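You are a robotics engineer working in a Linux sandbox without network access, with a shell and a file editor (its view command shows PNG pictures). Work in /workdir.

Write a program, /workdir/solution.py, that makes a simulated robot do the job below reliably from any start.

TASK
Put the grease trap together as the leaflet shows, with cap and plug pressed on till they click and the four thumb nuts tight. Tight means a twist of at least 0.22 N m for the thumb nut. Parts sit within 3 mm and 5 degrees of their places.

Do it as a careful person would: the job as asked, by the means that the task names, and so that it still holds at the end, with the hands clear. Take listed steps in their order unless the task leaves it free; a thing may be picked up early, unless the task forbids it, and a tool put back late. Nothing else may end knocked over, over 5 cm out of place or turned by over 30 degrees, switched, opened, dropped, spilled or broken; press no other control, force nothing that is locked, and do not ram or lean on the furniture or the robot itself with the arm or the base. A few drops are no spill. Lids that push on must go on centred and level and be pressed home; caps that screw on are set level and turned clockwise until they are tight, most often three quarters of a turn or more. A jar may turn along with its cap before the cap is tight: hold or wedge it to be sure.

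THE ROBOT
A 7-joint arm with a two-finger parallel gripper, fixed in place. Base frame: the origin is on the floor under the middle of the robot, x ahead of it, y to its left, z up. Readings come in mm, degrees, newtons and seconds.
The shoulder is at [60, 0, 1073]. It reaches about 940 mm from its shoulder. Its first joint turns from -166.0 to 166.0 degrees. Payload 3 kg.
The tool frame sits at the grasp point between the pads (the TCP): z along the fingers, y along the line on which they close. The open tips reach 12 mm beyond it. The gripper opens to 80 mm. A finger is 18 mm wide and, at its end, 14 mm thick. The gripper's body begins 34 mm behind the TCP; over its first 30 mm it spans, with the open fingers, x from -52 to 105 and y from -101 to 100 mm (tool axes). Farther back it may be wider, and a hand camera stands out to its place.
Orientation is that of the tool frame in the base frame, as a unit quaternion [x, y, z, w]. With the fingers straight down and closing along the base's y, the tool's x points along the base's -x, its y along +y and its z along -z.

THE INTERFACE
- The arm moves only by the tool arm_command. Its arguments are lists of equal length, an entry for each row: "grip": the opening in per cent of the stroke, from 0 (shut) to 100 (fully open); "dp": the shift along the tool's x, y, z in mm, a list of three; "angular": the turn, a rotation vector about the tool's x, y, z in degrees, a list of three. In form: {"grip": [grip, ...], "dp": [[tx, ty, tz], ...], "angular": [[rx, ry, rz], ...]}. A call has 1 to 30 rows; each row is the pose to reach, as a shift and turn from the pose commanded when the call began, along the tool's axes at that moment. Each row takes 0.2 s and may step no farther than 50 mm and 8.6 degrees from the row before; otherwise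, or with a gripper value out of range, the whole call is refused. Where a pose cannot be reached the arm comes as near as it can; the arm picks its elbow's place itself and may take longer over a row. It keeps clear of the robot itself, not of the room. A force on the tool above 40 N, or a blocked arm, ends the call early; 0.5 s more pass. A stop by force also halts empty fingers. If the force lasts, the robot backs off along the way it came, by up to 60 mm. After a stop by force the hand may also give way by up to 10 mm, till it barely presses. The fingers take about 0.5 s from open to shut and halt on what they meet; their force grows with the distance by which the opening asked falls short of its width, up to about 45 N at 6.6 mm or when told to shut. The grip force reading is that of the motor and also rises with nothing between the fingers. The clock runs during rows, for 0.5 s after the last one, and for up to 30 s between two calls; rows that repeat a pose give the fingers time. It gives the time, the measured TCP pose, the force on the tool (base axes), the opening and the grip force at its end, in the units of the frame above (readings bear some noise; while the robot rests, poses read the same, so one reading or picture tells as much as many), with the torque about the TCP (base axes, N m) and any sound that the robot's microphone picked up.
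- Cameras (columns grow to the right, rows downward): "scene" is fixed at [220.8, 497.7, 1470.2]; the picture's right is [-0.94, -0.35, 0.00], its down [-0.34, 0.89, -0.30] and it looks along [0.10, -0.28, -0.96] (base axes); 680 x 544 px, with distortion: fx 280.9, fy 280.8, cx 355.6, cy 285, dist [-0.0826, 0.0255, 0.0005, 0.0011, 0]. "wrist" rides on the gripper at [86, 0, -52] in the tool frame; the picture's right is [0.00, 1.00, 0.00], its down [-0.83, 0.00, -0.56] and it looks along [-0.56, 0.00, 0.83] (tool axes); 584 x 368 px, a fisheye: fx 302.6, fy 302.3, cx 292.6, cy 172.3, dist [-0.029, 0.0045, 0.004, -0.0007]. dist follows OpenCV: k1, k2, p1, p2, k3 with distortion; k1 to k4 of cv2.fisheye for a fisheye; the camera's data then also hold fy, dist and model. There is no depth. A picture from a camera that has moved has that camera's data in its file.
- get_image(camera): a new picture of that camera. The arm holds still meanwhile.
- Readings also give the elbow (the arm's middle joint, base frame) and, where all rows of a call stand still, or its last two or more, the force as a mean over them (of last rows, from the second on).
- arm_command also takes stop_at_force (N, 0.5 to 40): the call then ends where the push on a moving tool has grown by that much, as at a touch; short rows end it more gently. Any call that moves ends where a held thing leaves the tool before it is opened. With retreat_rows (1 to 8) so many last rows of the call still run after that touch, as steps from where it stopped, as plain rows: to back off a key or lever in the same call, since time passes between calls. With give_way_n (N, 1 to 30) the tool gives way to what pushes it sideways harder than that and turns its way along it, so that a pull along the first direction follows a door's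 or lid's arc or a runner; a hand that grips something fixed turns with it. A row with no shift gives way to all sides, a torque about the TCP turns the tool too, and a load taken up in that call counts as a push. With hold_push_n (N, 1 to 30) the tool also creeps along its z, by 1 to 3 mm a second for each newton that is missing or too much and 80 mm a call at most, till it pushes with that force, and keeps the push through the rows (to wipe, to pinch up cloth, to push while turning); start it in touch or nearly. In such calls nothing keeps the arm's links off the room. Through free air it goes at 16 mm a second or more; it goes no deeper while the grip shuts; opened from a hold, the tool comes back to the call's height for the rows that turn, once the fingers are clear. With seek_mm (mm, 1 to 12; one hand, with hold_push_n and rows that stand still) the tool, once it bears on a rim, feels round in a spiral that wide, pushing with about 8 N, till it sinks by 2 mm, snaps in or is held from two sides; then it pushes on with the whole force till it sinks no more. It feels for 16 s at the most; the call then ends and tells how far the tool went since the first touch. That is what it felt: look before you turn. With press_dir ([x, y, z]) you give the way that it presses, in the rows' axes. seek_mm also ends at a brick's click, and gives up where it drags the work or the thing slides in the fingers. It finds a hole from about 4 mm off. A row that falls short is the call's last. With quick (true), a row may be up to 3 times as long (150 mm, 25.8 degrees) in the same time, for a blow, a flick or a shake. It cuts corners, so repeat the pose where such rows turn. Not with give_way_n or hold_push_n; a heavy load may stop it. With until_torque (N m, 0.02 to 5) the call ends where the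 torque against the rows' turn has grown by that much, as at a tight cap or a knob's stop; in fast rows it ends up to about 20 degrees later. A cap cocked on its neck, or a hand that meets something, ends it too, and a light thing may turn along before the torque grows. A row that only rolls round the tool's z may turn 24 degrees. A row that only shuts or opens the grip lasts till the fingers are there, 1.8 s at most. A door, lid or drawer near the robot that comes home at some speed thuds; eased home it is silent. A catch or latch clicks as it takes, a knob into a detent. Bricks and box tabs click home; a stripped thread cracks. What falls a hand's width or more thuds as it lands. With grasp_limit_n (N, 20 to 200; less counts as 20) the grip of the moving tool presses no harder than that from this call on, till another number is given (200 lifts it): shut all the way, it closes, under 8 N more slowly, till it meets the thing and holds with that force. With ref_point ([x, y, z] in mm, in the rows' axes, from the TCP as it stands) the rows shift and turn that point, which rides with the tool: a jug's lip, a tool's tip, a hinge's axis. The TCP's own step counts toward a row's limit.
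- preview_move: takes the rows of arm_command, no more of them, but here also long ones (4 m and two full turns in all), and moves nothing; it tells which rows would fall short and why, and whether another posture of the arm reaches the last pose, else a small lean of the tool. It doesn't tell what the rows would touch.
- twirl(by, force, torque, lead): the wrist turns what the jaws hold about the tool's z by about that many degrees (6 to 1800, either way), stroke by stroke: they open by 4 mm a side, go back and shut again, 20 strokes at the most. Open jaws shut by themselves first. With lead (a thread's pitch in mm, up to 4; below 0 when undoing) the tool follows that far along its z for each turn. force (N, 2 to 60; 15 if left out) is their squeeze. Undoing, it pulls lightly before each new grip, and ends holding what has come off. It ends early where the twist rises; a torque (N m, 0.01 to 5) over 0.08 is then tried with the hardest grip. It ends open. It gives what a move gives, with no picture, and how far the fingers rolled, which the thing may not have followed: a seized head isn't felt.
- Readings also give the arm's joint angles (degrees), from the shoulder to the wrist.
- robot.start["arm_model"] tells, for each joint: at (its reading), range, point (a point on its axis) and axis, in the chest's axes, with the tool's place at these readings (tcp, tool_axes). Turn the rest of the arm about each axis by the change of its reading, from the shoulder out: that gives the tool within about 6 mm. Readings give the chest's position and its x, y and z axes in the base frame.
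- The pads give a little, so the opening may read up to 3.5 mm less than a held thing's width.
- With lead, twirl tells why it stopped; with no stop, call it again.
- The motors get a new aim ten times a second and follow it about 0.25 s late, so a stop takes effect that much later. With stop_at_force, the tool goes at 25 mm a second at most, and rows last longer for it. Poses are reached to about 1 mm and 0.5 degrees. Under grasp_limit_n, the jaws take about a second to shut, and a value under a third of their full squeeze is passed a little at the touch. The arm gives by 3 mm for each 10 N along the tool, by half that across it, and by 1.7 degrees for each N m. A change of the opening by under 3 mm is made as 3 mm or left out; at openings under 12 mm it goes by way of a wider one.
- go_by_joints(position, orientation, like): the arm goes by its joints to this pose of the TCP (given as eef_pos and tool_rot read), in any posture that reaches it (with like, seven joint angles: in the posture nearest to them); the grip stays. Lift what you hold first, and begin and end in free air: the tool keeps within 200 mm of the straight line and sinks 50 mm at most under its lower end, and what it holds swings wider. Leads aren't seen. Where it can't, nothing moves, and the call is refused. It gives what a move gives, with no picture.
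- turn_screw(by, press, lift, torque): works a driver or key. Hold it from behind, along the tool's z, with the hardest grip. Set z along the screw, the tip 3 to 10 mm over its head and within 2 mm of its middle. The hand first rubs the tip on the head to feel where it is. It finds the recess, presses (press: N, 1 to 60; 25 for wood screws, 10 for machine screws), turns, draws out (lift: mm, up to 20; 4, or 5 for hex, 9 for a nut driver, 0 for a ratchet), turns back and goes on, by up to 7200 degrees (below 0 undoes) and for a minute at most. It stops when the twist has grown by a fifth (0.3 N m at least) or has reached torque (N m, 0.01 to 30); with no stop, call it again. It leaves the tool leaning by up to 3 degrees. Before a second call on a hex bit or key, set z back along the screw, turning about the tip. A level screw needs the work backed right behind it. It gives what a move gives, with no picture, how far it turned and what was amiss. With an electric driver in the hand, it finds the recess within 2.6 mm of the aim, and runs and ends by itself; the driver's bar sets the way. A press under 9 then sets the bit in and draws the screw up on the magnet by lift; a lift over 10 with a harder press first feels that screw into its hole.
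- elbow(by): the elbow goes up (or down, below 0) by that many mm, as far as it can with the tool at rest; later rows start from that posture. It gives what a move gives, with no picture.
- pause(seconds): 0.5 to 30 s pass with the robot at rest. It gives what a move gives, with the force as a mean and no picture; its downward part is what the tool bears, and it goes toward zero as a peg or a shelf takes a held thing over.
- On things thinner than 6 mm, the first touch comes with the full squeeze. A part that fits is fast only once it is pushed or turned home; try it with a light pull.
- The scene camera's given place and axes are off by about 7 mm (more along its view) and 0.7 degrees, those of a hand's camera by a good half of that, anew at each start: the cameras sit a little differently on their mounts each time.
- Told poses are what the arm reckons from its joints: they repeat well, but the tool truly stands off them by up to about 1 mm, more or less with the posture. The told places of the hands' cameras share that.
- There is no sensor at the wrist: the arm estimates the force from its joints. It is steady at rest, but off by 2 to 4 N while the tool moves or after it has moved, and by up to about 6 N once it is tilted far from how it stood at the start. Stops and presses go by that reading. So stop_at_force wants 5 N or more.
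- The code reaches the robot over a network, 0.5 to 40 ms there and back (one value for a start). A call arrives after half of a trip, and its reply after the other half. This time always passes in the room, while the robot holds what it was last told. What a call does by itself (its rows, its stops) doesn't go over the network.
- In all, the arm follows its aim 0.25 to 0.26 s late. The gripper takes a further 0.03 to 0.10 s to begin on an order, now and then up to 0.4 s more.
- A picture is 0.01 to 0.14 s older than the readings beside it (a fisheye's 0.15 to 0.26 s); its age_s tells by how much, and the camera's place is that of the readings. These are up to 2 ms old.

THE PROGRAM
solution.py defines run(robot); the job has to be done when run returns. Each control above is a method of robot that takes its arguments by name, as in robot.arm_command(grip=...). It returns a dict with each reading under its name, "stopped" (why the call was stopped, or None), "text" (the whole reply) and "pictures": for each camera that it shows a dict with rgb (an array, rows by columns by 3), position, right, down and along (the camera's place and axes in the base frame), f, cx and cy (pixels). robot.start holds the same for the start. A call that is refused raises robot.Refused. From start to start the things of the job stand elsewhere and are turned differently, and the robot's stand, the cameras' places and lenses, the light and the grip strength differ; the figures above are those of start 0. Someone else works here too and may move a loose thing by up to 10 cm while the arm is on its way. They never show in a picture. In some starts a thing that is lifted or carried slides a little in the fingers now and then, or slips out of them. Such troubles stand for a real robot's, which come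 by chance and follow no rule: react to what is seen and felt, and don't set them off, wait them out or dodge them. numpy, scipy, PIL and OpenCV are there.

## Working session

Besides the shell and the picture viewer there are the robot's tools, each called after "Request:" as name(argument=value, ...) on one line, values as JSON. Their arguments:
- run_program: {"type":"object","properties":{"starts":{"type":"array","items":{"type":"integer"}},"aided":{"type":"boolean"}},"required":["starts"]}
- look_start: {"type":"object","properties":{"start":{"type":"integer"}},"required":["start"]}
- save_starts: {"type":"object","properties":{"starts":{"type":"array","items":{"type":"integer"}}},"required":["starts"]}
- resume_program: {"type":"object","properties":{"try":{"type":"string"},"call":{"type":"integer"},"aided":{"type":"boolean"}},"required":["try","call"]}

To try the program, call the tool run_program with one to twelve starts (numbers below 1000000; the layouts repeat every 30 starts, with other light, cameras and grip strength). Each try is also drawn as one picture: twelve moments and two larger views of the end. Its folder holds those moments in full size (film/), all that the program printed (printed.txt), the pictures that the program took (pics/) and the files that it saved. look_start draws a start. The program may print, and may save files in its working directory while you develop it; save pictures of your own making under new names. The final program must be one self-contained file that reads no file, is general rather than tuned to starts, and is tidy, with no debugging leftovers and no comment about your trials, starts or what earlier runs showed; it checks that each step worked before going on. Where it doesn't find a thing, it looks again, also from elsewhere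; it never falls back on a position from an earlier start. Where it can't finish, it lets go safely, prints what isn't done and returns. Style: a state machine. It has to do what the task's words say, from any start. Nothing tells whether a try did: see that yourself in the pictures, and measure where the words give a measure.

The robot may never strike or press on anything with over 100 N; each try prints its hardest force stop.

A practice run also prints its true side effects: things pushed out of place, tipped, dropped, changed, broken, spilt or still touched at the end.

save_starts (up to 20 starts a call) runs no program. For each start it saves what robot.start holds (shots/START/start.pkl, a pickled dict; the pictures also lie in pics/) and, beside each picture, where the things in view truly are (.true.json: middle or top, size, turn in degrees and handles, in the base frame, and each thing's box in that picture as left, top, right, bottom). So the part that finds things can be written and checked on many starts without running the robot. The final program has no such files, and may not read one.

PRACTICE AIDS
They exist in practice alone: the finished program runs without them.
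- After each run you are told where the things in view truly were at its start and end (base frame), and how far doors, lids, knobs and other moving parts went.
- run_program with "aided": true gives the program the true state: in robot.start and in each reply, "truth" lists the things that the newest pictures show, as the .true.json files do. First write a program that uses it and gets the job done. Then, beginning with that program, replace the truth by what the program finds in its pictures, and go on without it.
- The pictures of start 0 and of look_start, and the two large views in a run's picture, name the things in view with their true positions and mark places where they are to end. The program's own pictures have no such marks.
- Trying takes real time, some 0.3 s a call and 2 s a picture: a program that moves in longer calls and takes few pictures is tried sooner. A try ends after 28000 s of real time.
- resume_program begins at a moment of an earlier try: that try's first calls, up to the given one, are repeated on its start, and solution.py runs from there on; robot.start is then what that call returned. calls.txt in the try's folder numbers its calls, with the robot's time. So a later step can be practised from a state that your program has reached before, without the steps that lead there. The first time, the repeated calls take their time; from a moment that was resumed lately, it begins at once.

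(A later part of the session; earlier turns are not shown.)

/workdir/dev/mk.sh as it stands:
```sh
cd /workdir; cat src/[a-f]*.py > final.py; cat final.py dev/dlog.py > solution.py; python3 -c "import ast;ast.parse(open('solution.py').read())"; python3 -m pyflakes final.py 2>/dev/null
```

Request:
run_program(starts=[136,135,140,148,120,122,123,126,145,147,119,116], aided=true)

```text
start 136: the program ran to its end; ended at 1241 s after 545 calls; force stops 0; side effects: trap nut on the floor; picture: runs/032_start136/film.png
truly, at the start (base frame, mm): grease trap middle [530.0, 460.0, 828.0], turned -45.0 degrees; screen plate middle [819.0, 332.0, 817.0], turned -59.0 degrees; weir plate middle [754.0, 293.0, 817.0], turned -59.0 degrees; scum plate middle [787.0, 313.0, 817.0], turned -59.0 degrees; strainer basket middle [744.0, 123.0, 779.0], turned -151.0 degrees; dip pipe middle [448.0, 222.0, 799.0], turned -147.0 degrees; trap lid middle [206.0, 688.0, 756.0], turned -138.0 degrees; nylon washer middle [430.0, 345.0, 744.0], turned 25.0 degrees; nylon washer middle [607.0, 211.0, 744.0], turned 132.0 degrees; nylon washer middle [501.0, 285.0, 744.0], turned -138.0 degrees; nylon washer middle [558.0, 196.0, 744.0], turned 153.0 degrees; pipe cap middle [649.0, 264.0, 753.0], turned 166.0 degrees; sampling plug middle [572.0, 115.0, 752.0], turned 152.0 degrees; thumb nut middle [245.0, 449.0, 753.0], turned -23.0 degrees; thumb nut middle [321.0, 459.0, 753.0], turned 38.0 degrees; thumb nut middle [339.0, 357.0, 753.0], turned -97.0 degrees
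truly, at the end (base frame, mm): 
SUMMARY 1718 r 1241.2 s FORCED:dip pipe lost:dip set_down:dip FORCED:cap lost:cap set_down:cap set_down:cap retake:cap retake:cap retake:cap retake:cap retake:cap STUCK:Stuck('4 attempts to fit it have failed') FORCED:lid lost:lid FORCED:plug lost:plug retake:plug FORCED:washer lost:washer FORCED:washer lost:washer FORCED:thumb nut lost:thumb left 0

start 135: the program ran to its end; ended at 1861 s after 735 calls; force stops 2, the hardest at 40 N; side effects: trap washer on the floor; picture: runs/032_start135/film.png
truly, at the start (base frame, mm): grease trap middle [495.0, 573.0, 828.0], turned -46.0 degrees; screen plate middle [756.0, 460.0, 817.0], turned -13.0 degrees; weir plate middle [739.0, 386.0, 817.0], turned -13.0 degrees; scum plate middle [747.0, 423.0, 817.0], turned -13.0 degrees; strainer basket middle [649.0, 283.0, 779.0], turned 41.0 degrees; dip pipe middle [608.0, 134.0, 799.0], turned -30.0 degrees; trap lid middle [211.0, 753.0, 756.0], turned -134.0 degrees; nylon washer middle [489.0, 374.0, 744.0], turned 127.0 degrees; nylon washer middle [602.0, 222.0, 744.0], turned -53.0 degrees; nylon washer middle [495.0, 260.0, 744.0], turned -85.0 degrees; nylon washer middle [408.0, 308.0, 744.0], turned 136.0 degrees; pipe cap middle [700.0, 171.0, 753.0], turned 48.0 degrees; sampling plug middle [529.0, 199.0, 752.0], turned -73.0 degrees; thumb nut middle [287.0, 498.0, 753.0], turned 151.0 degrees; thumb nut middle [261.0, 566.0, 753.0], turned -137.0 degrees; thumb nut middle [345.0, 440.0, 753.0], turned -27.0 degrees
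truly, at the end (base frame, mm): grease trap middle [495.0, 573.0, 828.0], turned -46.0 degrees; screen plate middle [761.0, 461.0, 818.0], turned -13.0 degrees; weir plate middle [739.0, 386.0, 817.0], turned -13.0 degrees; scum plate middle [747.0, 423.0, 817.0], turned -13.0 degrees; strainer basket middle [730.0, 280.0, 779.0], turned 41.0 degrees; dip pipe middle [564.0, 502.0, 807.0], turned 119.0 degrees; trap lid middle [306.0, 669.0, 842.0], turned -109.0 degrees; nylon washer middle [489.0, 374.0, 744.0], turned 127.0 degrees; nylon washer middle [610.0, 236.0, 744.0], turned -38.0 degrees; nylon washer middle [408.0, 308.0, 744.0], turned 136.0 degrees; sampling plug middle [525.0, 196.0, 752.0], turned -71.0 degrees; thumb nut middle [287.0, 498.0, 753.0], turned 151.0 degrees; thumb nut middle [345.0, 440.0, 753.0], turned -27.0 degrees; thumb nut middle [402.0, 408.0, 753.0], turned 17.0 degrees; blue coupling middle [-124.0, 769.0, 748.0], turned 45.0 degrees; dosing switch middle [-156.0, 1026.0, 857.0], turned to 0.0 degrees (shut 0.0, open 90.0)
truly, parts that move: dosing switch turns from 0 (shut) to 90 (open) degrees: 0 at the start, 0 to 0 on the way, 0 at the end
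SUMMARY 2373 r 1860.6 s FORCED:dip pipe lost:dip set_down:dip back_off:cap FORCED:cap lost:cap retake:cap back_off:cap back_off:cap back_off:cap back_off:cap search:cap back_off:cap back_off:cap back_off:cap back_off:cap search:cap back_off:cap back_off:cap back_off:cap back_off:cap search:cap back_off:cap back_off:cap back_off:cap back_off:cap back_off:cap STUCK:Stuck('30 attempts to find it have failed') FORCED:lid lost:lid retake:lid search:lid search:lid search:lid search:lid STUCK:Stuck('3 attempts to search for it have failed') left 5

start 140: the program ran to its end; ended at 1145 s after 492 calls; force stops 0; side effects: none; picture: runs/032_start140/film.png
truly, at the start (base frame, mm): grease trap middle [500.0, 563.0, 828.0], turned -45.0 degrees; screen plate middle [787.0, 414.0, 817.0], turned -75.0 degrees; weir plate middle [714.0, 394.0, 817.0], turned -75.0 degrees; scum plate middle [751.0, 404.0, 817.0], turned -75.0 degrees; strainer basket middle [644.0, 271.0, 779.0], turned 41.0 degrees; dip pipe middle [623.0, 158.0, 799.0], turned 167.0 degrees; trap lid middle [175.0, 822.0, 756.0], turned -134.0 degrees; nylon washer middle [343.0, 475.0, 744.0], turned 49.0 degrees; nylon washer middle [320.0, 430.0, 744.0], turned 131.0 degrees; nylon washer middle [448.0, 353.0, 744.0], turned 161.0 degrees; nylon washer middle [699.0, 142.0, 744.0], turned -44.0 degrees; pipe cap middle [548.0, 214.0, 753.0], turned -107.0 degrees; sampling plug middle [479.0, 258.0, 752.0], turned -49.0 degrees; thumb nut middle [511.0, 318.0, 753.0], turned -165.0 degrees; thumb nut middle [294.0, 510.0, 753.0], turned 175.0 degrees; thumb nut middle [204.0, 537.0, 753.0], turned 99.0 degrees
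truly, at the end (base frame, mm): grease trap middle [500.0, 563.0, 828.0], turned -45.0 degrees; screen plate middle [787.0, 414.0, 817.0], turned -75.0 degrees; weir plate middle [714.0, 394.0, 817.0], turned -75.0 degrees; scum plate middle [751.0, 404.0, 817.0], turned -75.0 degrees; strainer basket middle [653.0, 282.0, 779.0], turned 47.0 degrees; dip pipe middle [671.0, 48.0, 758.0], turned 101.0 degrees; trap lid middle [376.0, 737.0, 855.0], turned -71.0 degrees; nylon washer middle [343.0, 475.0, 744.0], turned 49.0 degrees; nylon washer middle [320.0, 430.0, 744.0], turned 131.0 degrees; nylon washer middle [448.0, 353.0, 744.0], turned 161.0 degrees; nylon washer middle [725.0, 28.0, 744.0], turned -71.0 degrees; pipe cap middle [505.0, 202.0, 753.0], turned -111.0 degrees; sampling plug middle [477.0, 260.0, 752.0], turned -49.0 degrees; thumb nut middle [473.0, 312.0, 753.0], turned -149.0 degrees; thumb nut middle [294.0, 510.0, 753.0], turned 175.0 degrees; thumb nut middle [204.0, 537.0, 753.0], turned 99.0 degrees
SUMMARY 1476 r 1144.7 s FORCED:dip pipe lost:dip back_off:dip set_down:dip set_down:dip set_down:dip back_off:dip set_down:dip set_down:dip set_down:dip set_down:dip set_down:dip set_down:dip STUCK:Stuck('8 attempts to get a good hold of it have failed') FORCED:lid lost:lid retake:lid search:lid search:lid search:lid search:lid STUCK:Stuck('3 attempts to search for it have failed') left 5

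start 148: the program ran to its end; ended at 1333 s after 597 calls; force stops 5, the hardest at 51 N; side effects: none; picture: runs/032_start148/film.png
truly, at the start (base frame, mm): grease trap middle [360.0, 624.0, 828.0], turned -44.0 degrees; screen plate middle [714.0, 528.0, 817.0], turned -38.0 degrees; weir plate middle [667.0, 468.0, 817.0], turned -38.0 degrees; scum plate middle [690.0, 498.0, 817.0], turned -38.0 degrees; strainer basket middle [501.0, 383.0, 779.0], turned 54.0 degrees; dip pipe middle [367.0, 368.0, 799.0], turned -101.0 degrees; trap lid middle [55.0, 843.0, 756.0], turned 2.0 degrees; nylon washer middle [511.0, 184.0, 744.0], turned 160.0 degrees; nylon washer middle [448.0, 301.0, 744.0], turned 178.0 degrees; nylon washer middle [284.0, 472.0, 744.0], turned 102.0 degrees; nylon washer middle [463.0, 233.0, 744.0], turned -134.0 degrees; pipe cap middle [560.0, 239.0, 753.0], turned 131.0 degrees; sampling plug middle [245.0, 401.0, 752.0], turned -30.0 degrees; thumb nut middle [96.0, 563.0, 753.0], turned 18.0 degrees; thumb nut middle [210.0, 529.0, 753.0], turned -162.0 degrees; thumb nut middle [172.0, 581.0, 753.0], turned -29.0 degrees
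truly, at the end (base frame, mm): grease trap middle [360.0, 625.0, 828.0], turned -44.0 degrees; screen plate middle [714.0, 528.0, 817.0], turned -38.0 degrees; weir plate middle [667.0, 468.0, 817.0], turned -38.0 degrees; scum plate middle [690.0, 498.0, 817.0], turned -38.0 degrees; strainer basket middle [501.0, 383.0, 779.0], turned 54.0 degrees; trap lid middle [361.0, 626.0, 909.0], turned -44.0 degrees; nylon washer middle [514.0, 184.0, 744.0], turned 160.0 degrees; nylon washer middle [350.0, 499.0, 902.0], turned -153.0 degrees; nylon washer middle [284.0, 472.0, 744.0], turned 102.0 degrees; nylon washer middle [371.0, 751.0, 902.0], turned -105.0 degrees; sampling plug middle [298.0, 687.0, 903.0], turned -15.0 degrees; thumb nut middle [118.0, 587.0, 753.0], turned 23.0 degrees; thumb nut middle [371.0, 751.0, 920.0], turned -52.0 degrees; thumb nut middle [172.0, 581.0, 753.0], turned -29.0 degrees; thumb nut middle [331.0, 442.0, 753.0], turned -131.0 degrees; grease trap leaflet middle [321.0, 1016.0, 873.0], turned -38.0 degrees
SUMMARY 1884 r 1333.1 s FORCED:dip pipe lost:dip retake:dip FORCED:cap lost:cap retake:cap retake:cap set_down:cap set_down:cap lost:cap retake:cap retake:cap set_down:cap retake:cap STUCK:Stuck('4 attempts to fit it have failed') FORCED:lid lost:lid FORCED:plug lost:plug retake:plug FORCED:washer lost:washer FORCED:washer lost:washer FORCED:thumb nut lost:thumb left 0

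start 120: the program ran to its end; ended at 1589 s after 634 calls; force stops 0; side effects: none; picture: runs/032_start120/film.png
truly, at the start (base frame, mm): grease trap middle [511.0, 556.0, 828.0], turned -133.0 degrees; screen plate middle [717.0, 416.0, 817.0], turned -22.0 degrees; weir plate middle [689.0, 345.0, 817.0], turned -22.0 degrees; scum plate middle [703.0, 381.0, 817.0], turned -22.0 degrees; strainer basket middle [568.0, 256.0, 779.0], turned -161.0 degrees; dip pipe middle [394.0, 214.0, 799.0], turned -39.0 degrees; trap lid middle [154.0, 715.0, 756.0], turned -143.0 degrees; nylon washer middle [272.0, 575.0, 744.0], turned 125.0 degrees; nylon washer middle [354.0, 346.0, 744.0], turned 147.0 degrees; nylon washer middle [183.0, 435.0, 744.0], turned 64.0 degrees; nylon washer middle [513.0, 96.0, 744.0], turned -177.0 degrees; pipe cap middle [445.0, 327.0, 753.0], turned 159.0 degrees; sampling plug middle [701.0, 203.0, 752.0], turned 93.0 degrees; thumb nut middle [112.0, 477.0, 753.0], turned 78.0 degrees; thumb nut middle [261.0, 456.0, 753.0], turned 142.0 degrees; thumb nut middle [338.0, 432.0, 753.0], turned -30.0 degrees
truly, at the end (base frame, mm): grease trap middle [510.0, 557.0, 828.0], turned -133.0 degrees; screen plate middle [722.0, 414.0, 817.0], turned -22.0 degrees; weir plate middle [689.0, 345.0, 817.0], turned -22.0 degrees; scum plate middle [703.0, 381.0, 817.0], turned -22.0 degrees; strainer basket middle [568.0, 256.0, 779.0], turned -161.0 degrees; trap lid middle [510.0, 557.0, 909.0], turned -133.0 degrees; nylon washer middle [269.0, 567.0, 744.0], turned 108.0 degrees; nylon washer middle [353.0, 347.0, 744.0], turned 147.0 degrees; nylon washer middle [493.0, 682.0, 902.0], turned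 48.0 degrees; nylon washer middle [527.0, 432.0, 902.0], turned -146.0 degrees; thumb nut middle [226.0, 581.0, 753.0], turned 89.0 degrees; thumb nut middle [261.0, 456.0, 753.0], turned 142.0 degrees; thumb nut middle [338.0, 432.0, 753.0], turned -30.0 degrees; thumb nut middle [493.0, 682.0, 920.0], turned 37.0 degrees; grease trap leaflet middle [365.0, 906.0, 873.0], turned -43.0 degrees
SUMMARY 2268 r 1588.8 s FORCED:dip pipe lost:dip retake:dip FORCED:cap lost:cap retake:cap FORCED:lid lost:lid FORCED:plug lost:plug retake:plug search:plug back_off:plug back_off:plug back_off:plug back_off:plug search:plug back_off:plug back_off:plug back_off:plug back_off:plug search:plug back_off:plug back_off:plug back_off:plug back_off:plug back_off:plug back_off:plug back_off:plug back_off:plug search:plug STUCK:Stuck('3 attempts to search for it have failed') FORCED:washer lost:washer FORCED:washer lost:washer FORCED:thumb nut lost:thumb left 0

start 122: the program ran to its end; ended at 2425 s after 945 calls; force stops 1, the hardest at 40 N; side effects: none; picture: runs/032_start122/film.png
truly, at the start (base frame, mm): grease trap middle [424.0, 636.0, 828.0], turned -45.0 degrees; screen plate middle [721.0, 481.0, 817.0], turned -68.0 degrees; weir plate middle [651.0, 452.0, 817.0], turned -68.0 degrees; scum plate middle [686.0, 467.0, 817.0], turned -68.0 degrees; strainer basket middle [570.0, 350.0, 779.0], turned 53.0 degrees; dip pipe middle [383.0, 376.0, 799.0], turned -51.0 degrees; trap lid middle [184.0, 848.0, 756.0], turned -137.0 degrees; nylon washer middle [237.0, 528.0, 744.0], turned 179.0 degrees; nylon washer middle [298.0, 555.0, 744.0], turned 51.0 degrees; nylon washer middle [156.0, 630.0, 744.0], turned -117.0 degrees; nylon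 washer middle [389.0, 462.0, 744.0], turned 145.0 degrees; pipe cap middle [450.0, 311.0, 753.0], turned 109.0 degrees; sampling plug middle [643.0, 217.0, 752.0], turned 142.0 degrees; thumb nut middle [217.0, 593.0, 753.0], turned -46.0 degrees; thumb nut middle [64.0, 664.0, 753.0], turned 107.0 degrees; thumb nut middle [307.0, 466.0, 753.0], turned -31.0 degrees
truly, at the end (base frame, mm): grease trap middle [424.0, 638.0, 828.0], turned -44.0 degrees; screen plate middle [722.0, 481.0, 817.0], turned -68.0 degrees; weir plate middle [681.0, 434.0, 817.0], turned -59.0 degrees; scum plate middle [689.0, 467.0, 818.0], turned -68.0 degrees; strainer basket middle [567.0, 346.0, 779.0], turned 54.0 degrees; trap lid middle [423.0, 638.0, 909.0], turned -44.0 degrees; nylon washer middle [237.0, 528.0, 744.0], turned 179.0 degrees; nylon washer middle [330.0, 551.0, 744.0], turned -100.0 degrees; nylon washer middle [434.0, 764.0, 902.0], turned 7.0 degrees; nylon washer middle [414.0, 512.0, 902.0], turned 156.0 degrees; thumb nut middle [217.0, 593.0, 753.0], turned -46.0 degrees; thumb nut middle [90.0, 894.0, 753.0], turned -9.0 degrees; thumb nut middle [435.0, 764.0, 920.0], turned 46.0 degrees; thumb nut middle [544.0, 243.0, 753.0], turned -95.0 degrees; grease trap leaflet middle [387.0, 1016.0, 873.0], turned -43.0 degrees
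SUMMARY 3088 r 2425.4 s FORCED:dip pipe lost:dip retake:dip FORCED:cap lost:cap retake:cap back_off:cap back_off:cap back_off:cap back_off:cap search:cap search:cap back_off:cap back_off:cap back_off:cap back_off:cap search:cap back_off:cap back_off:cap back_off:cap back_off:cap STUCK:Stuck('30 attempts to find it have failed') FORCED:lid lost:lid FORCED:plug lost:plug back_off:plug back_off:plug back_off:plug back_off:plug search:plug back_off:plug back_off:plug back_off:plug back_off:plug search:plug back_off:plug back_off:plug back_off:plug back_off:plug search:plug back_off:plug back_off:plug back_off:plug back_off:plug search:plug STUCK:Stuck('3 attempts to search for it have failed') FORCED:washer lost:washer FORCED:washer lost:washer FORCED:thumb nut lost:thumb retake:thumb left 0

start 123: the program ran to its end; ended at 1270 s after 602 calls; force stops 0; side effects: trap nut on the floor; picture: runs/032_start123/film.png
truly, at the start (base frame, mm): grease trap middle [546.0, 510.0, 828.0], turned -136.0 degrees; screen plate middle [752.0, 322.0, 817.0], turned -48.0 degrees; weir plate middle [696.0, 271.0, 817.0], turned -48.0 degrees; scum plate middle [724.0, 296.0, 817.0], turned -48.0 degrees; strainer basket middle [594.0, 249.0, 779.0], turned 48.0 degrees; dip pipe middle [636.0, 36.0, 799.0], turned -96.0 degrees; trap lid middle [197.0, 735.0, 756.0], turned -126.0 degrees; nylon washer middle [385.0, 377.0, 744.0], turned 48.0 degrees; nylon washer middle [648.0, 117.0, 744.0], turned 162.0 degrees; nylon washer middle [504.0, 164.0, 744.0], turned 105.0 degrees; nylon washer middle [572.0, 152.0, 744.0], turned 42.0 degrees; pipe cap middle [390.0, 295.0, 753.0], turned 132.0 degrees; sampling plug middle [472.0, 225.0, 752.0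], turned -7.0 degrees; thumb nut middle [113.0, 538.0, 753.0], turned -149.0 degrees; thumb nut middle [278.0, 566.0, 753.0], turned -108.0 degrees; thumb nut middle [241.0, 501.0, 753.0], turned 104.0 degrees
truly, at the end (base frame, mm): grease trap middle [546.0, 509.0, 828.0], turned -136.0 degrees; screen plate middle [752.0, 322.0, 817.0], turned -48.0 degrees; weir plate middle [696.0, 271.0, 817.0], turned -48.0 degrees; scum plate middle [724.0, 296.0, 817.0], turned -48.0 degrees; strainer basket middle [594.0, 249.0, 779.0], turned 48.0 degrees; dip pipe middle [474.0, 440.0, 807.0], turned -18.0 degrees; trap lid middle [399.0, 633.0, 832.0], turned -135.0 degrees; nylon washer middle [459.0, 365.0, 744.0], turned -23.0 degrees; nylon washer middle [648.0, 117.0, 744.0], turned 162.0 degrees; nylon washer middle [504.0, 164.0, 744.0], turned 105.0 degrees; nylon washer middle [572.0, 152.0, 744.0], turned 42.0 degrees; pipe cap middle [474.0, 440.0, 870.0], turned 137.0 degrees; sampling plug middle [472.0, 225.0, 752.0], turned -7.0 degrees; thumb nut middle [241.0, 501.0, 753.0], turned 104.0 degrees; thumb nut middle [310.0, 392.0, 753.0], turned 141.0 degrees; plate stand middle [724.0, 296.0, 758.0], turned -48.0 degrees
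SUMMARY 1813 r 1270.5 s FORCED:dip pipe lost:dip search:dip back_off:dip search:dip search:dip set_down:dip set_down:dip FORCED:cap lost:cap FORCED:lid lost:lid retake:lid search:lid search:lid search:lid search:lid STUCK:Stuck('3 attempts to search for it have failed') left 5

start 126: the program ran to its end; ended at 1451 s after 619 calls; force stops 5, the hardest at 54 N; side effects: none; picture: runs/032_start126/film.png
truly, at the start (base frame, mm): grease trap middle [460.0, 460.0, 828.0], turned -45.0 degrees; screen plate middle [776.0, 273.0, 817.0], turned -49.0 degrees; weir plate middle [718.0, 223.0, 817.0], turned -49.0 degrees; scum plate middle [747.0, 248.0, 817.0], turned -49.0 degrees; strainer basket middle [593.0, 203.0, 779.0], turned 41.0 degrees; dip pipe middle [560.0, 98.0, 799.0], turned -68.0 degrees; trap lid middle [150.0, 703.0, 756.0], turned -116.0 degrees; nylon washer middle [280.0, 320.0, 744.0], turned 134.0 degrees; nylon washer middle [298.0, 365.0, 744.0], turned 28.0 degrees; nylon washer middle [386.0, 330.0, 744.0], turned 153.0 degrees; nylon washer middle [697.0, 407.0, 744.0], turned 38.0 degrees; pipe cap middle [650.0, 60.0, 753.0], turned -43.0 degrees; sampling plug middle [399.0, 170.0, 752.0], turned -50.0 degrees; thumb nut middle [276.0, 417.0, 753.0], turned 124.0 degrees; thumb nut middle [317.0, 280.0, 753.0], turned 23.0 degrees; thumb nut middle [451.0, 248.0, 753.0], turned 142.0 degrees
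truly, at the end (base frame, mm): grease trap middle [460.0, 460.0, 828.0], turned -45.0 degrees; screen plate middle [776.0, 273.0, 817.0], turned -49.0 degrees; weir plate middle [718.0, 223.0, 817.0], turned -49.0 degrees; scum plate middle [747.0, 248.0, 817.0], turned -49.0 degrees; strainer basket middle [593.0, 204.0, 779.0], turned 42.0 degrees; trap lid middle [460.0, 461.0, 909.0], turned -45.0 degrees; nylon washer middle [254.0, 388.0, 752.0], turned 117.0 degrees; nylon washer middle [472.0, 586.0, 902.0], turned 27.0 degrees; nylon washer middle [386.0, 330.0, 744.0], turned 153.0 degrees; nylon washer middle [447.0, 335.0, 902.0], turned -46.0 degrees; sampling plug middle [398.0, 523.0, 903.0], turned -2.0 degrees; thumb nut middle [276.0, 417.0, 753.0], turned 124.0 degrees; thumb nut middle [360.0, 345.0, 753.0], turned 63.0 degrees; thumb nut middle [451.0, 248.0, 753.0], turned 142.0 degrees; thumb nut middle [472.0, 586.0, 920.0], turned -63.0 degrees; grease trap leaflet middle [467.0, 827.0, 873.0], turned -47.0 degrees
SUMMARY 1949 r 1450.9 s FORCED:dip pipe lost:dip back_off:dip set_down:dip FORCED:cap lost:cap set_down:cap set_down:cap set_down:cap set_down:cap retake:cap retake:cap retake:cap retake:cap retake:cap STUCK:Stuck('4 attempts to fit it have failed') FORCED:lid lost:lid back_off:plug FORCED:plug lost:plug retake:plug FORCED:washer lost:washer FORCED:washer lost:washer FORCED:thumb nut lost:thumb left 0

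start 145: the program ran to its end; ended at 1795 s after 826 calls; force stops 7, the hardest at 58 N; side effects: none; picture: runs/032_start145/film.png
truly, at the start (base frame, mm): grease trap middle [626.0, 453.0, 828.0], turned -130.0 degrees; screen plate middle [845.0, 299.0, 817.0], turned -22.0 degrees; weir plate middle [816.0, 229.0, 817.0], turned -22.0 degrees; scum plate middle [830.0, 264.0, 817.0], turned -22.0 degrees; strainer basket middle [676.0, 177.0, 779.0], turned 55.0 degrees; dip pipe middle [767.0, 83.0, 799.0], turned 124.0 degrees; trap lid middle [232.0, 639.0, 756.0], turned 121.0 degrees; nylon washer middle [530.0, 143.0, 744.0], turned -148.0 degrees; nylon washer middle [496.0, 195.0, 744.0], turned -15.0 degrees; nylon washer middle [594.0, 138.0, 744.0], turned 145.0 degrees; nylon washer middle [495.0, 262.0, 744.0], turned 131.0 degrees; pipe cap middle [617.0, 86.0, 753.0], turned 129.0 degrees; sampling plug middle [729.0, -22.0, 752.0], turned 98.0 degrees; thumb nut middle [366.0, 464.0, 753.0], turned -32.0 degrees; thumb nut middle [383.0, 351.0, 753.0], turned 165.0 degrees; thumb nut middle [400.0, 264.0, 753.0], turned -80.0 degrees
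truly, at the end (base frame, mm): grease trap middle [627.0, 452.0, 828.0], turned -131.0 degrees; screen plate middle [845.0, 299.0, 817.0], turned -22.0 degrees; weir plate middle [816.0, 229.0, 817.0], turned -22.0 degrees; scum plate middle [830.0, 264.0, 817.0], turned -22.0 degrees; strainer basket middle [676.0, 178.0, 779.0], turned 55.0 degrees; trap lid middle [627.0, 451.0, 909.0], turned -131.0 degrees; nylon washer middle [754.0, 447.0, 902.0], turned -148.0 degrees; nylon washer middle [874.0, 594.0, 752.0], turned 80.0 degrees; nylon washer middle [502.0, 455.0, 902.0], turned 151.0 degrees; nylon washer middle [609.0, 339.0, 902.0], turned 110.0 degrees; sampling plug middle [687.0, 517.0, 909.0], turned 118.0 degrees; thumb nut middle [341.0, 425.0, 753.0], turned -32.0 degrees; thumb nut middle [754.0, 447.0, 920.0], turned -121.0 degrees; thumb nut middle [400.0, 264.0, 753.0], turned -80.0 degrees; thumb nut middle [461.0, 308.0, 753.0], turned 68.0 degrees; plate stand middle [830.0, 264.0, 758.0], turned -22.0 degrees
SUMMARY 2530 r 1795.1 s search:dip FORCED:dip pipe lost:dip set_down:dip set_down:dip set_down:dip back_off:cap FORCED:cap lost:cap set_down:cap retake:cap retake:cap retake:cap retake:cap retake:cap STUCK:Stuck('4 attempts to fit it have failed') FORCED:lid lost:lid search:plug FORCED:plug lost:plug set_down:plug retake:plug retake:plug retake:plug retake:plug retake:plug STUCK:Stuck('4 attempts to fit it have failed') lost:washer FORCED:washer lost:washer retake:washer FORCED:washer lost:washer retake:washer FORCED:thumb nut lost:thumb left 0

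start 147: the program ran to its end; ended at 1100 s after 513 calls; force stops 0; side effects: none; picture: runs/032_start147/film.png
truly, at the start (base frame, mm): grease trap middle [389.0, 601.0, 828.0], turned -45.0 degrees; screen plate middle [709.0, 488.0, 817.0], turned -69.0 degrees; weir plate middle [638.0, 461.0, 817.0], turned -69.0 degrees; scum plate middle [674.0, 475.0, 817.0], turned -69.0 degrees; strainer basket middle [512.0, 325.0, 779.0], turned 57.0 degrees; dip pipe middle [671.0, 269.0, 799.0], turned 149.0 degrees; trap lid middle [61.0, 834.0, 756.0], turned 137.0 degrees; nylon washer middle [267.0, 444.0, 744.0], turned -156.0 degrees; nylon washer middle [298.0, 490.0, 744.0], turned 63.0 degrees; nylon washer middle [157.0, 503.0, 744.0], turned -78.0 degrees; nylon washer middle [393.0, 376.0, 744.0], turned 134.0 degrees; pipe cap middle [485.0, 214.0, 753.0], turned 169.0 degrees; sampling plug middle [394.0, 267.0, 752.0], turned 3.0 degrees; thumb nut middle [110.0, 619.0, 753.0], turned -9.0 degrees; thumb nut middle [204.0, 541.0, 753.0], turned -38.0 degrees; thumb nut middle [233.0, 489.0, 753.0], turned 135.0 degrees
truly, at the end (base frame, mm): grease trap middle [389.0, 602.0, 828.0], turned -45.0 degrees; screen plate middle [709.0, 488.0, 817.0], turned -70.0 degrees; weir plate middle [639.0, 462.0, 817.0], turned -70.0 degrees; scum plate middle [674.0, 475.0, 817.0], turned -70.0 degrees; strainer basket middle [512.0, 325.0, 779.0], turned 57.0 degrees; trap lid middle [390.0, 603.0, 909.0], turned -45.0 degrees; nylon washer middle [267.0, 444.0, 744.0], turned -156.0 degrees; nylon washer middle [377.0, 476.0, 902.0], turned 84.0 degrees; nylon washer middle [402.0, 728.0, 902.0], turned -63.0 degrees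; nylon washer middle [393.0, 376.0, 744.0], turned 134.0 degrees; thumb nut middle [402.0, 728.0, 920.0], turned 172.0 degrees; thumb nut middle [204.0, 541.0, 753.0], turned -38.0 degrees; thumb nut middle [233.0, 489.0, 753.0], turned 135.0 degrees; thumb nut middle [356.0, 340.0, 753.0], turned -108.0 degrees; grease trap leaflet middle [391.0, 977.0, 873.0], turned -44.0 degrees
SUMMARY 1828 r 1099.7 s FORCED:dip pipe lost:dip FORCED:cap lost:cap set_down:cap FORCED:lid lost:lid FORCED:plug lost:plug search:plug search:plug search:plug search:plug STUCK:Stuck('3 attempts to search for it have failed') FORCED:washer lost:washer retake:washer FORCED:washer lost:washer FORCED:thumb nut lost:thumb retake:thumb left 0

start 119: the program ran to its end; ended at 2105 s after 860 calls; force stops 5, the hardest at 48 N; side effects: none; picture: runs/032_start119/film.png
truly, at the start (base frame, mm): grease trap middle [707.0, 102.0, 828.0], turned -90.0 degrees; screen plate middle [809.0, -163.0, 817.0], turned -91.0 degrees; weir plate middle [733.0, -163.0, 817.0], turned -91.0 degrees; scum plate middle [771.0, -163.0, 817.0], turned -91.0 degrees; strainer basket middle [607.0, -204.0, 779.0], turned -17.0 degrees; dip pipe middle [662.0, -348.0, 799.0], turned 14.0 degrees; trap lid middle [635.0, 490.0, 756.0], turned -11.0 degrees; nylon washer middle [614.0, 318.0, 744.0], turned 17.0 degrees; nylon washer middle [487.0, -9.0, 744.0], turned -96.0 degrees; nylon washer middle [529.0, 44.0, 744.0], turned 153.0 degrees; nylon washer middle [487.0, 106.0, 744.0], turned 178.0 degrees; pipe cap middle [489.0, -251.0, 753.0], turned -84.0 degrees; sampling plug middle [505.0, -175.0, 752.0], turned 87.0 degrees; thumb nut middle [491.0, 310.0, 753.0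], turned -28.0 degrees; thumb nut middle [530.0, 211.0, 753.0], turned -152.0 degrees; thumb nut middle [552.0, 117.0, 753.0], turned -69.0 degrees
truly, at the end (base frame, mm): 
SUMMARY 2832 r 2104.6 s search:dip FORCED:dip pipe lost:dip set_down:dip set_down:dip FORCED:cap lost:cap retake:cap back_off:cap back_off:cap back_off:cap back_off:cap search:cap search:cap back_off:cap back_off:cap back_off:cap back_off:cap back_off:cap back_off:cap back_off:cap back_off:cap search:cap back_off:cap STUCK:Stuck('30 attempts to find it have failed') FORCED:lid lost:lid FORCED:plug lost:plug search:plug set_down:plug set_down:plug lost:plug retake:plug retake:plug retake:plug retake:plug retake:plug STUCK:Stuck('4 attempts to fit it have failed') FORCED:washer lost:washer FORCED:washer lost:washer retake:washer FORCED:thumb nut lost:thumb left 0

start 116: the program ran to its end; ended at 1267 s after 519 calls; force stops 1, the hardest at 40 N; side effects: none; picture: runs/032_start116/film.png
truly, at the start (base frame, mm): grease trap middle [372.0, 541.0, 828.0], turned -47.0 degrees; screen plate middle [631.0, 403.0, 817.0], turned -35.0 degrees; weir plate middle [587.0, 341.0, 817.0], turned -35.0 degrees; scum plate middle [609.0, 372.0, 817.0], turned -35.0 degrees; strainer basket middle [516.0, 265.0, 779.0], turned 44.0 degrees; dip pipe middle [549.0, 116.0, 799.0], turned -99.0 degrees; trap lid middle [60.0, 689.0, 756.0], turned 47.0 degrees; nylon washer middle [683.0, 194.0, 744.0], turned -150.0 degrees; nylon washer middle [317.0, 382.0, 744.0], turned 173.0 degrees; nylon washer middle [171.0, 404.0, 744.0], turned 28.0 degrees; nylon washer middle [635.0, 593.0, 744.0], turned -107.0 degrees; pipe cap middle [476.0, 153.0, 753.0],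 turned -117.0 degrees; sampling plug middle [411.0, 230.0, 752.0], turned 142.0 degrees; thumb nut middle [108.0, 484.0, 753.0], turned -7.0 degrees; thumb nut middle [232.0, 423.0, 753.0], turned 109.0 degrees; thumb nut middle [195.0, 503.0, 753.0], turned -53.0 degrees
truly, at the end (base frame, mm): grease trap middle [372.0, 542.0, 828.0], turned -47.0 degrees; screen plate middle [631.0, 403.0, 817.0], turned -35.0 degrees; weir plate middle [587.0, 341.0, 817.0], turned -35.0 degrees; scum plate middle [609.0, 372.0, 817.0], turned -35.0 degrees; strainer basket middle [516.0, 265.0, 779.0], turned 44.0 degrees; dip pipe middle [404.0, -888.0, 18.0], turned -118.0 degrees; trap lid middle [373.0, 542.0, 909.0], turned -47.0 degrees; nylon washer middle [672.0, 256.0, 744.0], turned -136.0 degrees; nylon washer middle [355.0, 417.0, 902.0], turned -168.0 degrees; nylon washer middle [388.0, 667.0, 902.0], turned 75.0 degrees; nylon washer middle [635.0, 593.0, 744.0], turned -107.0 degrees; pipe cap middle [474.0, 156.0, 753.0], turned -118.0 degrees; sampling plug middle [313.0, 606.0, 903.0], turned 176.0 degrees; thumb nut middle [389.0, 667.0, 920.0], turned -166.0 degrees; thumb nut middle [231.0, 421.0, 753.0], turned 109.0 degrees; thumb nut middle [195.0, 503.0, 753.0], turned -53.0 degrees
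SUMMARY 1746 r 1267.2 s FORCED:dip pipe lost:dip back_off:dip set_down:dip set_down:dip search:dip search:dip STUCK:Stuck('30 attempts to find it have failed') FORCED:lid lost:lid FORCED:plug lost:plug back_off:washer FORCED:washer lost:washer FORCED:washer lost:washer FORCED:thumb nut lost:thumb left 0
```

```bash
cd /workdir && sh dev/mk.sh && python3 dev/lint.py; wc -l src/*.py; ls runs | tail -20
```

```text
   84 src/a_base.py
  294 src/b_view.py
  331 src/c_find.py
  161 src/d_arm.py
  539 src/e_plan.py
  536 src/f_job.py
 1945 total
027_start141
027_start142
027_start144
027_start149
028_start137
029_start137
030_start137
031_start137
032_start116
032_start119
032_start120
032_start122
032_start123
032_start126
032_start135
032_start136
032_start140
032_start145
032_start147
032_start148
```

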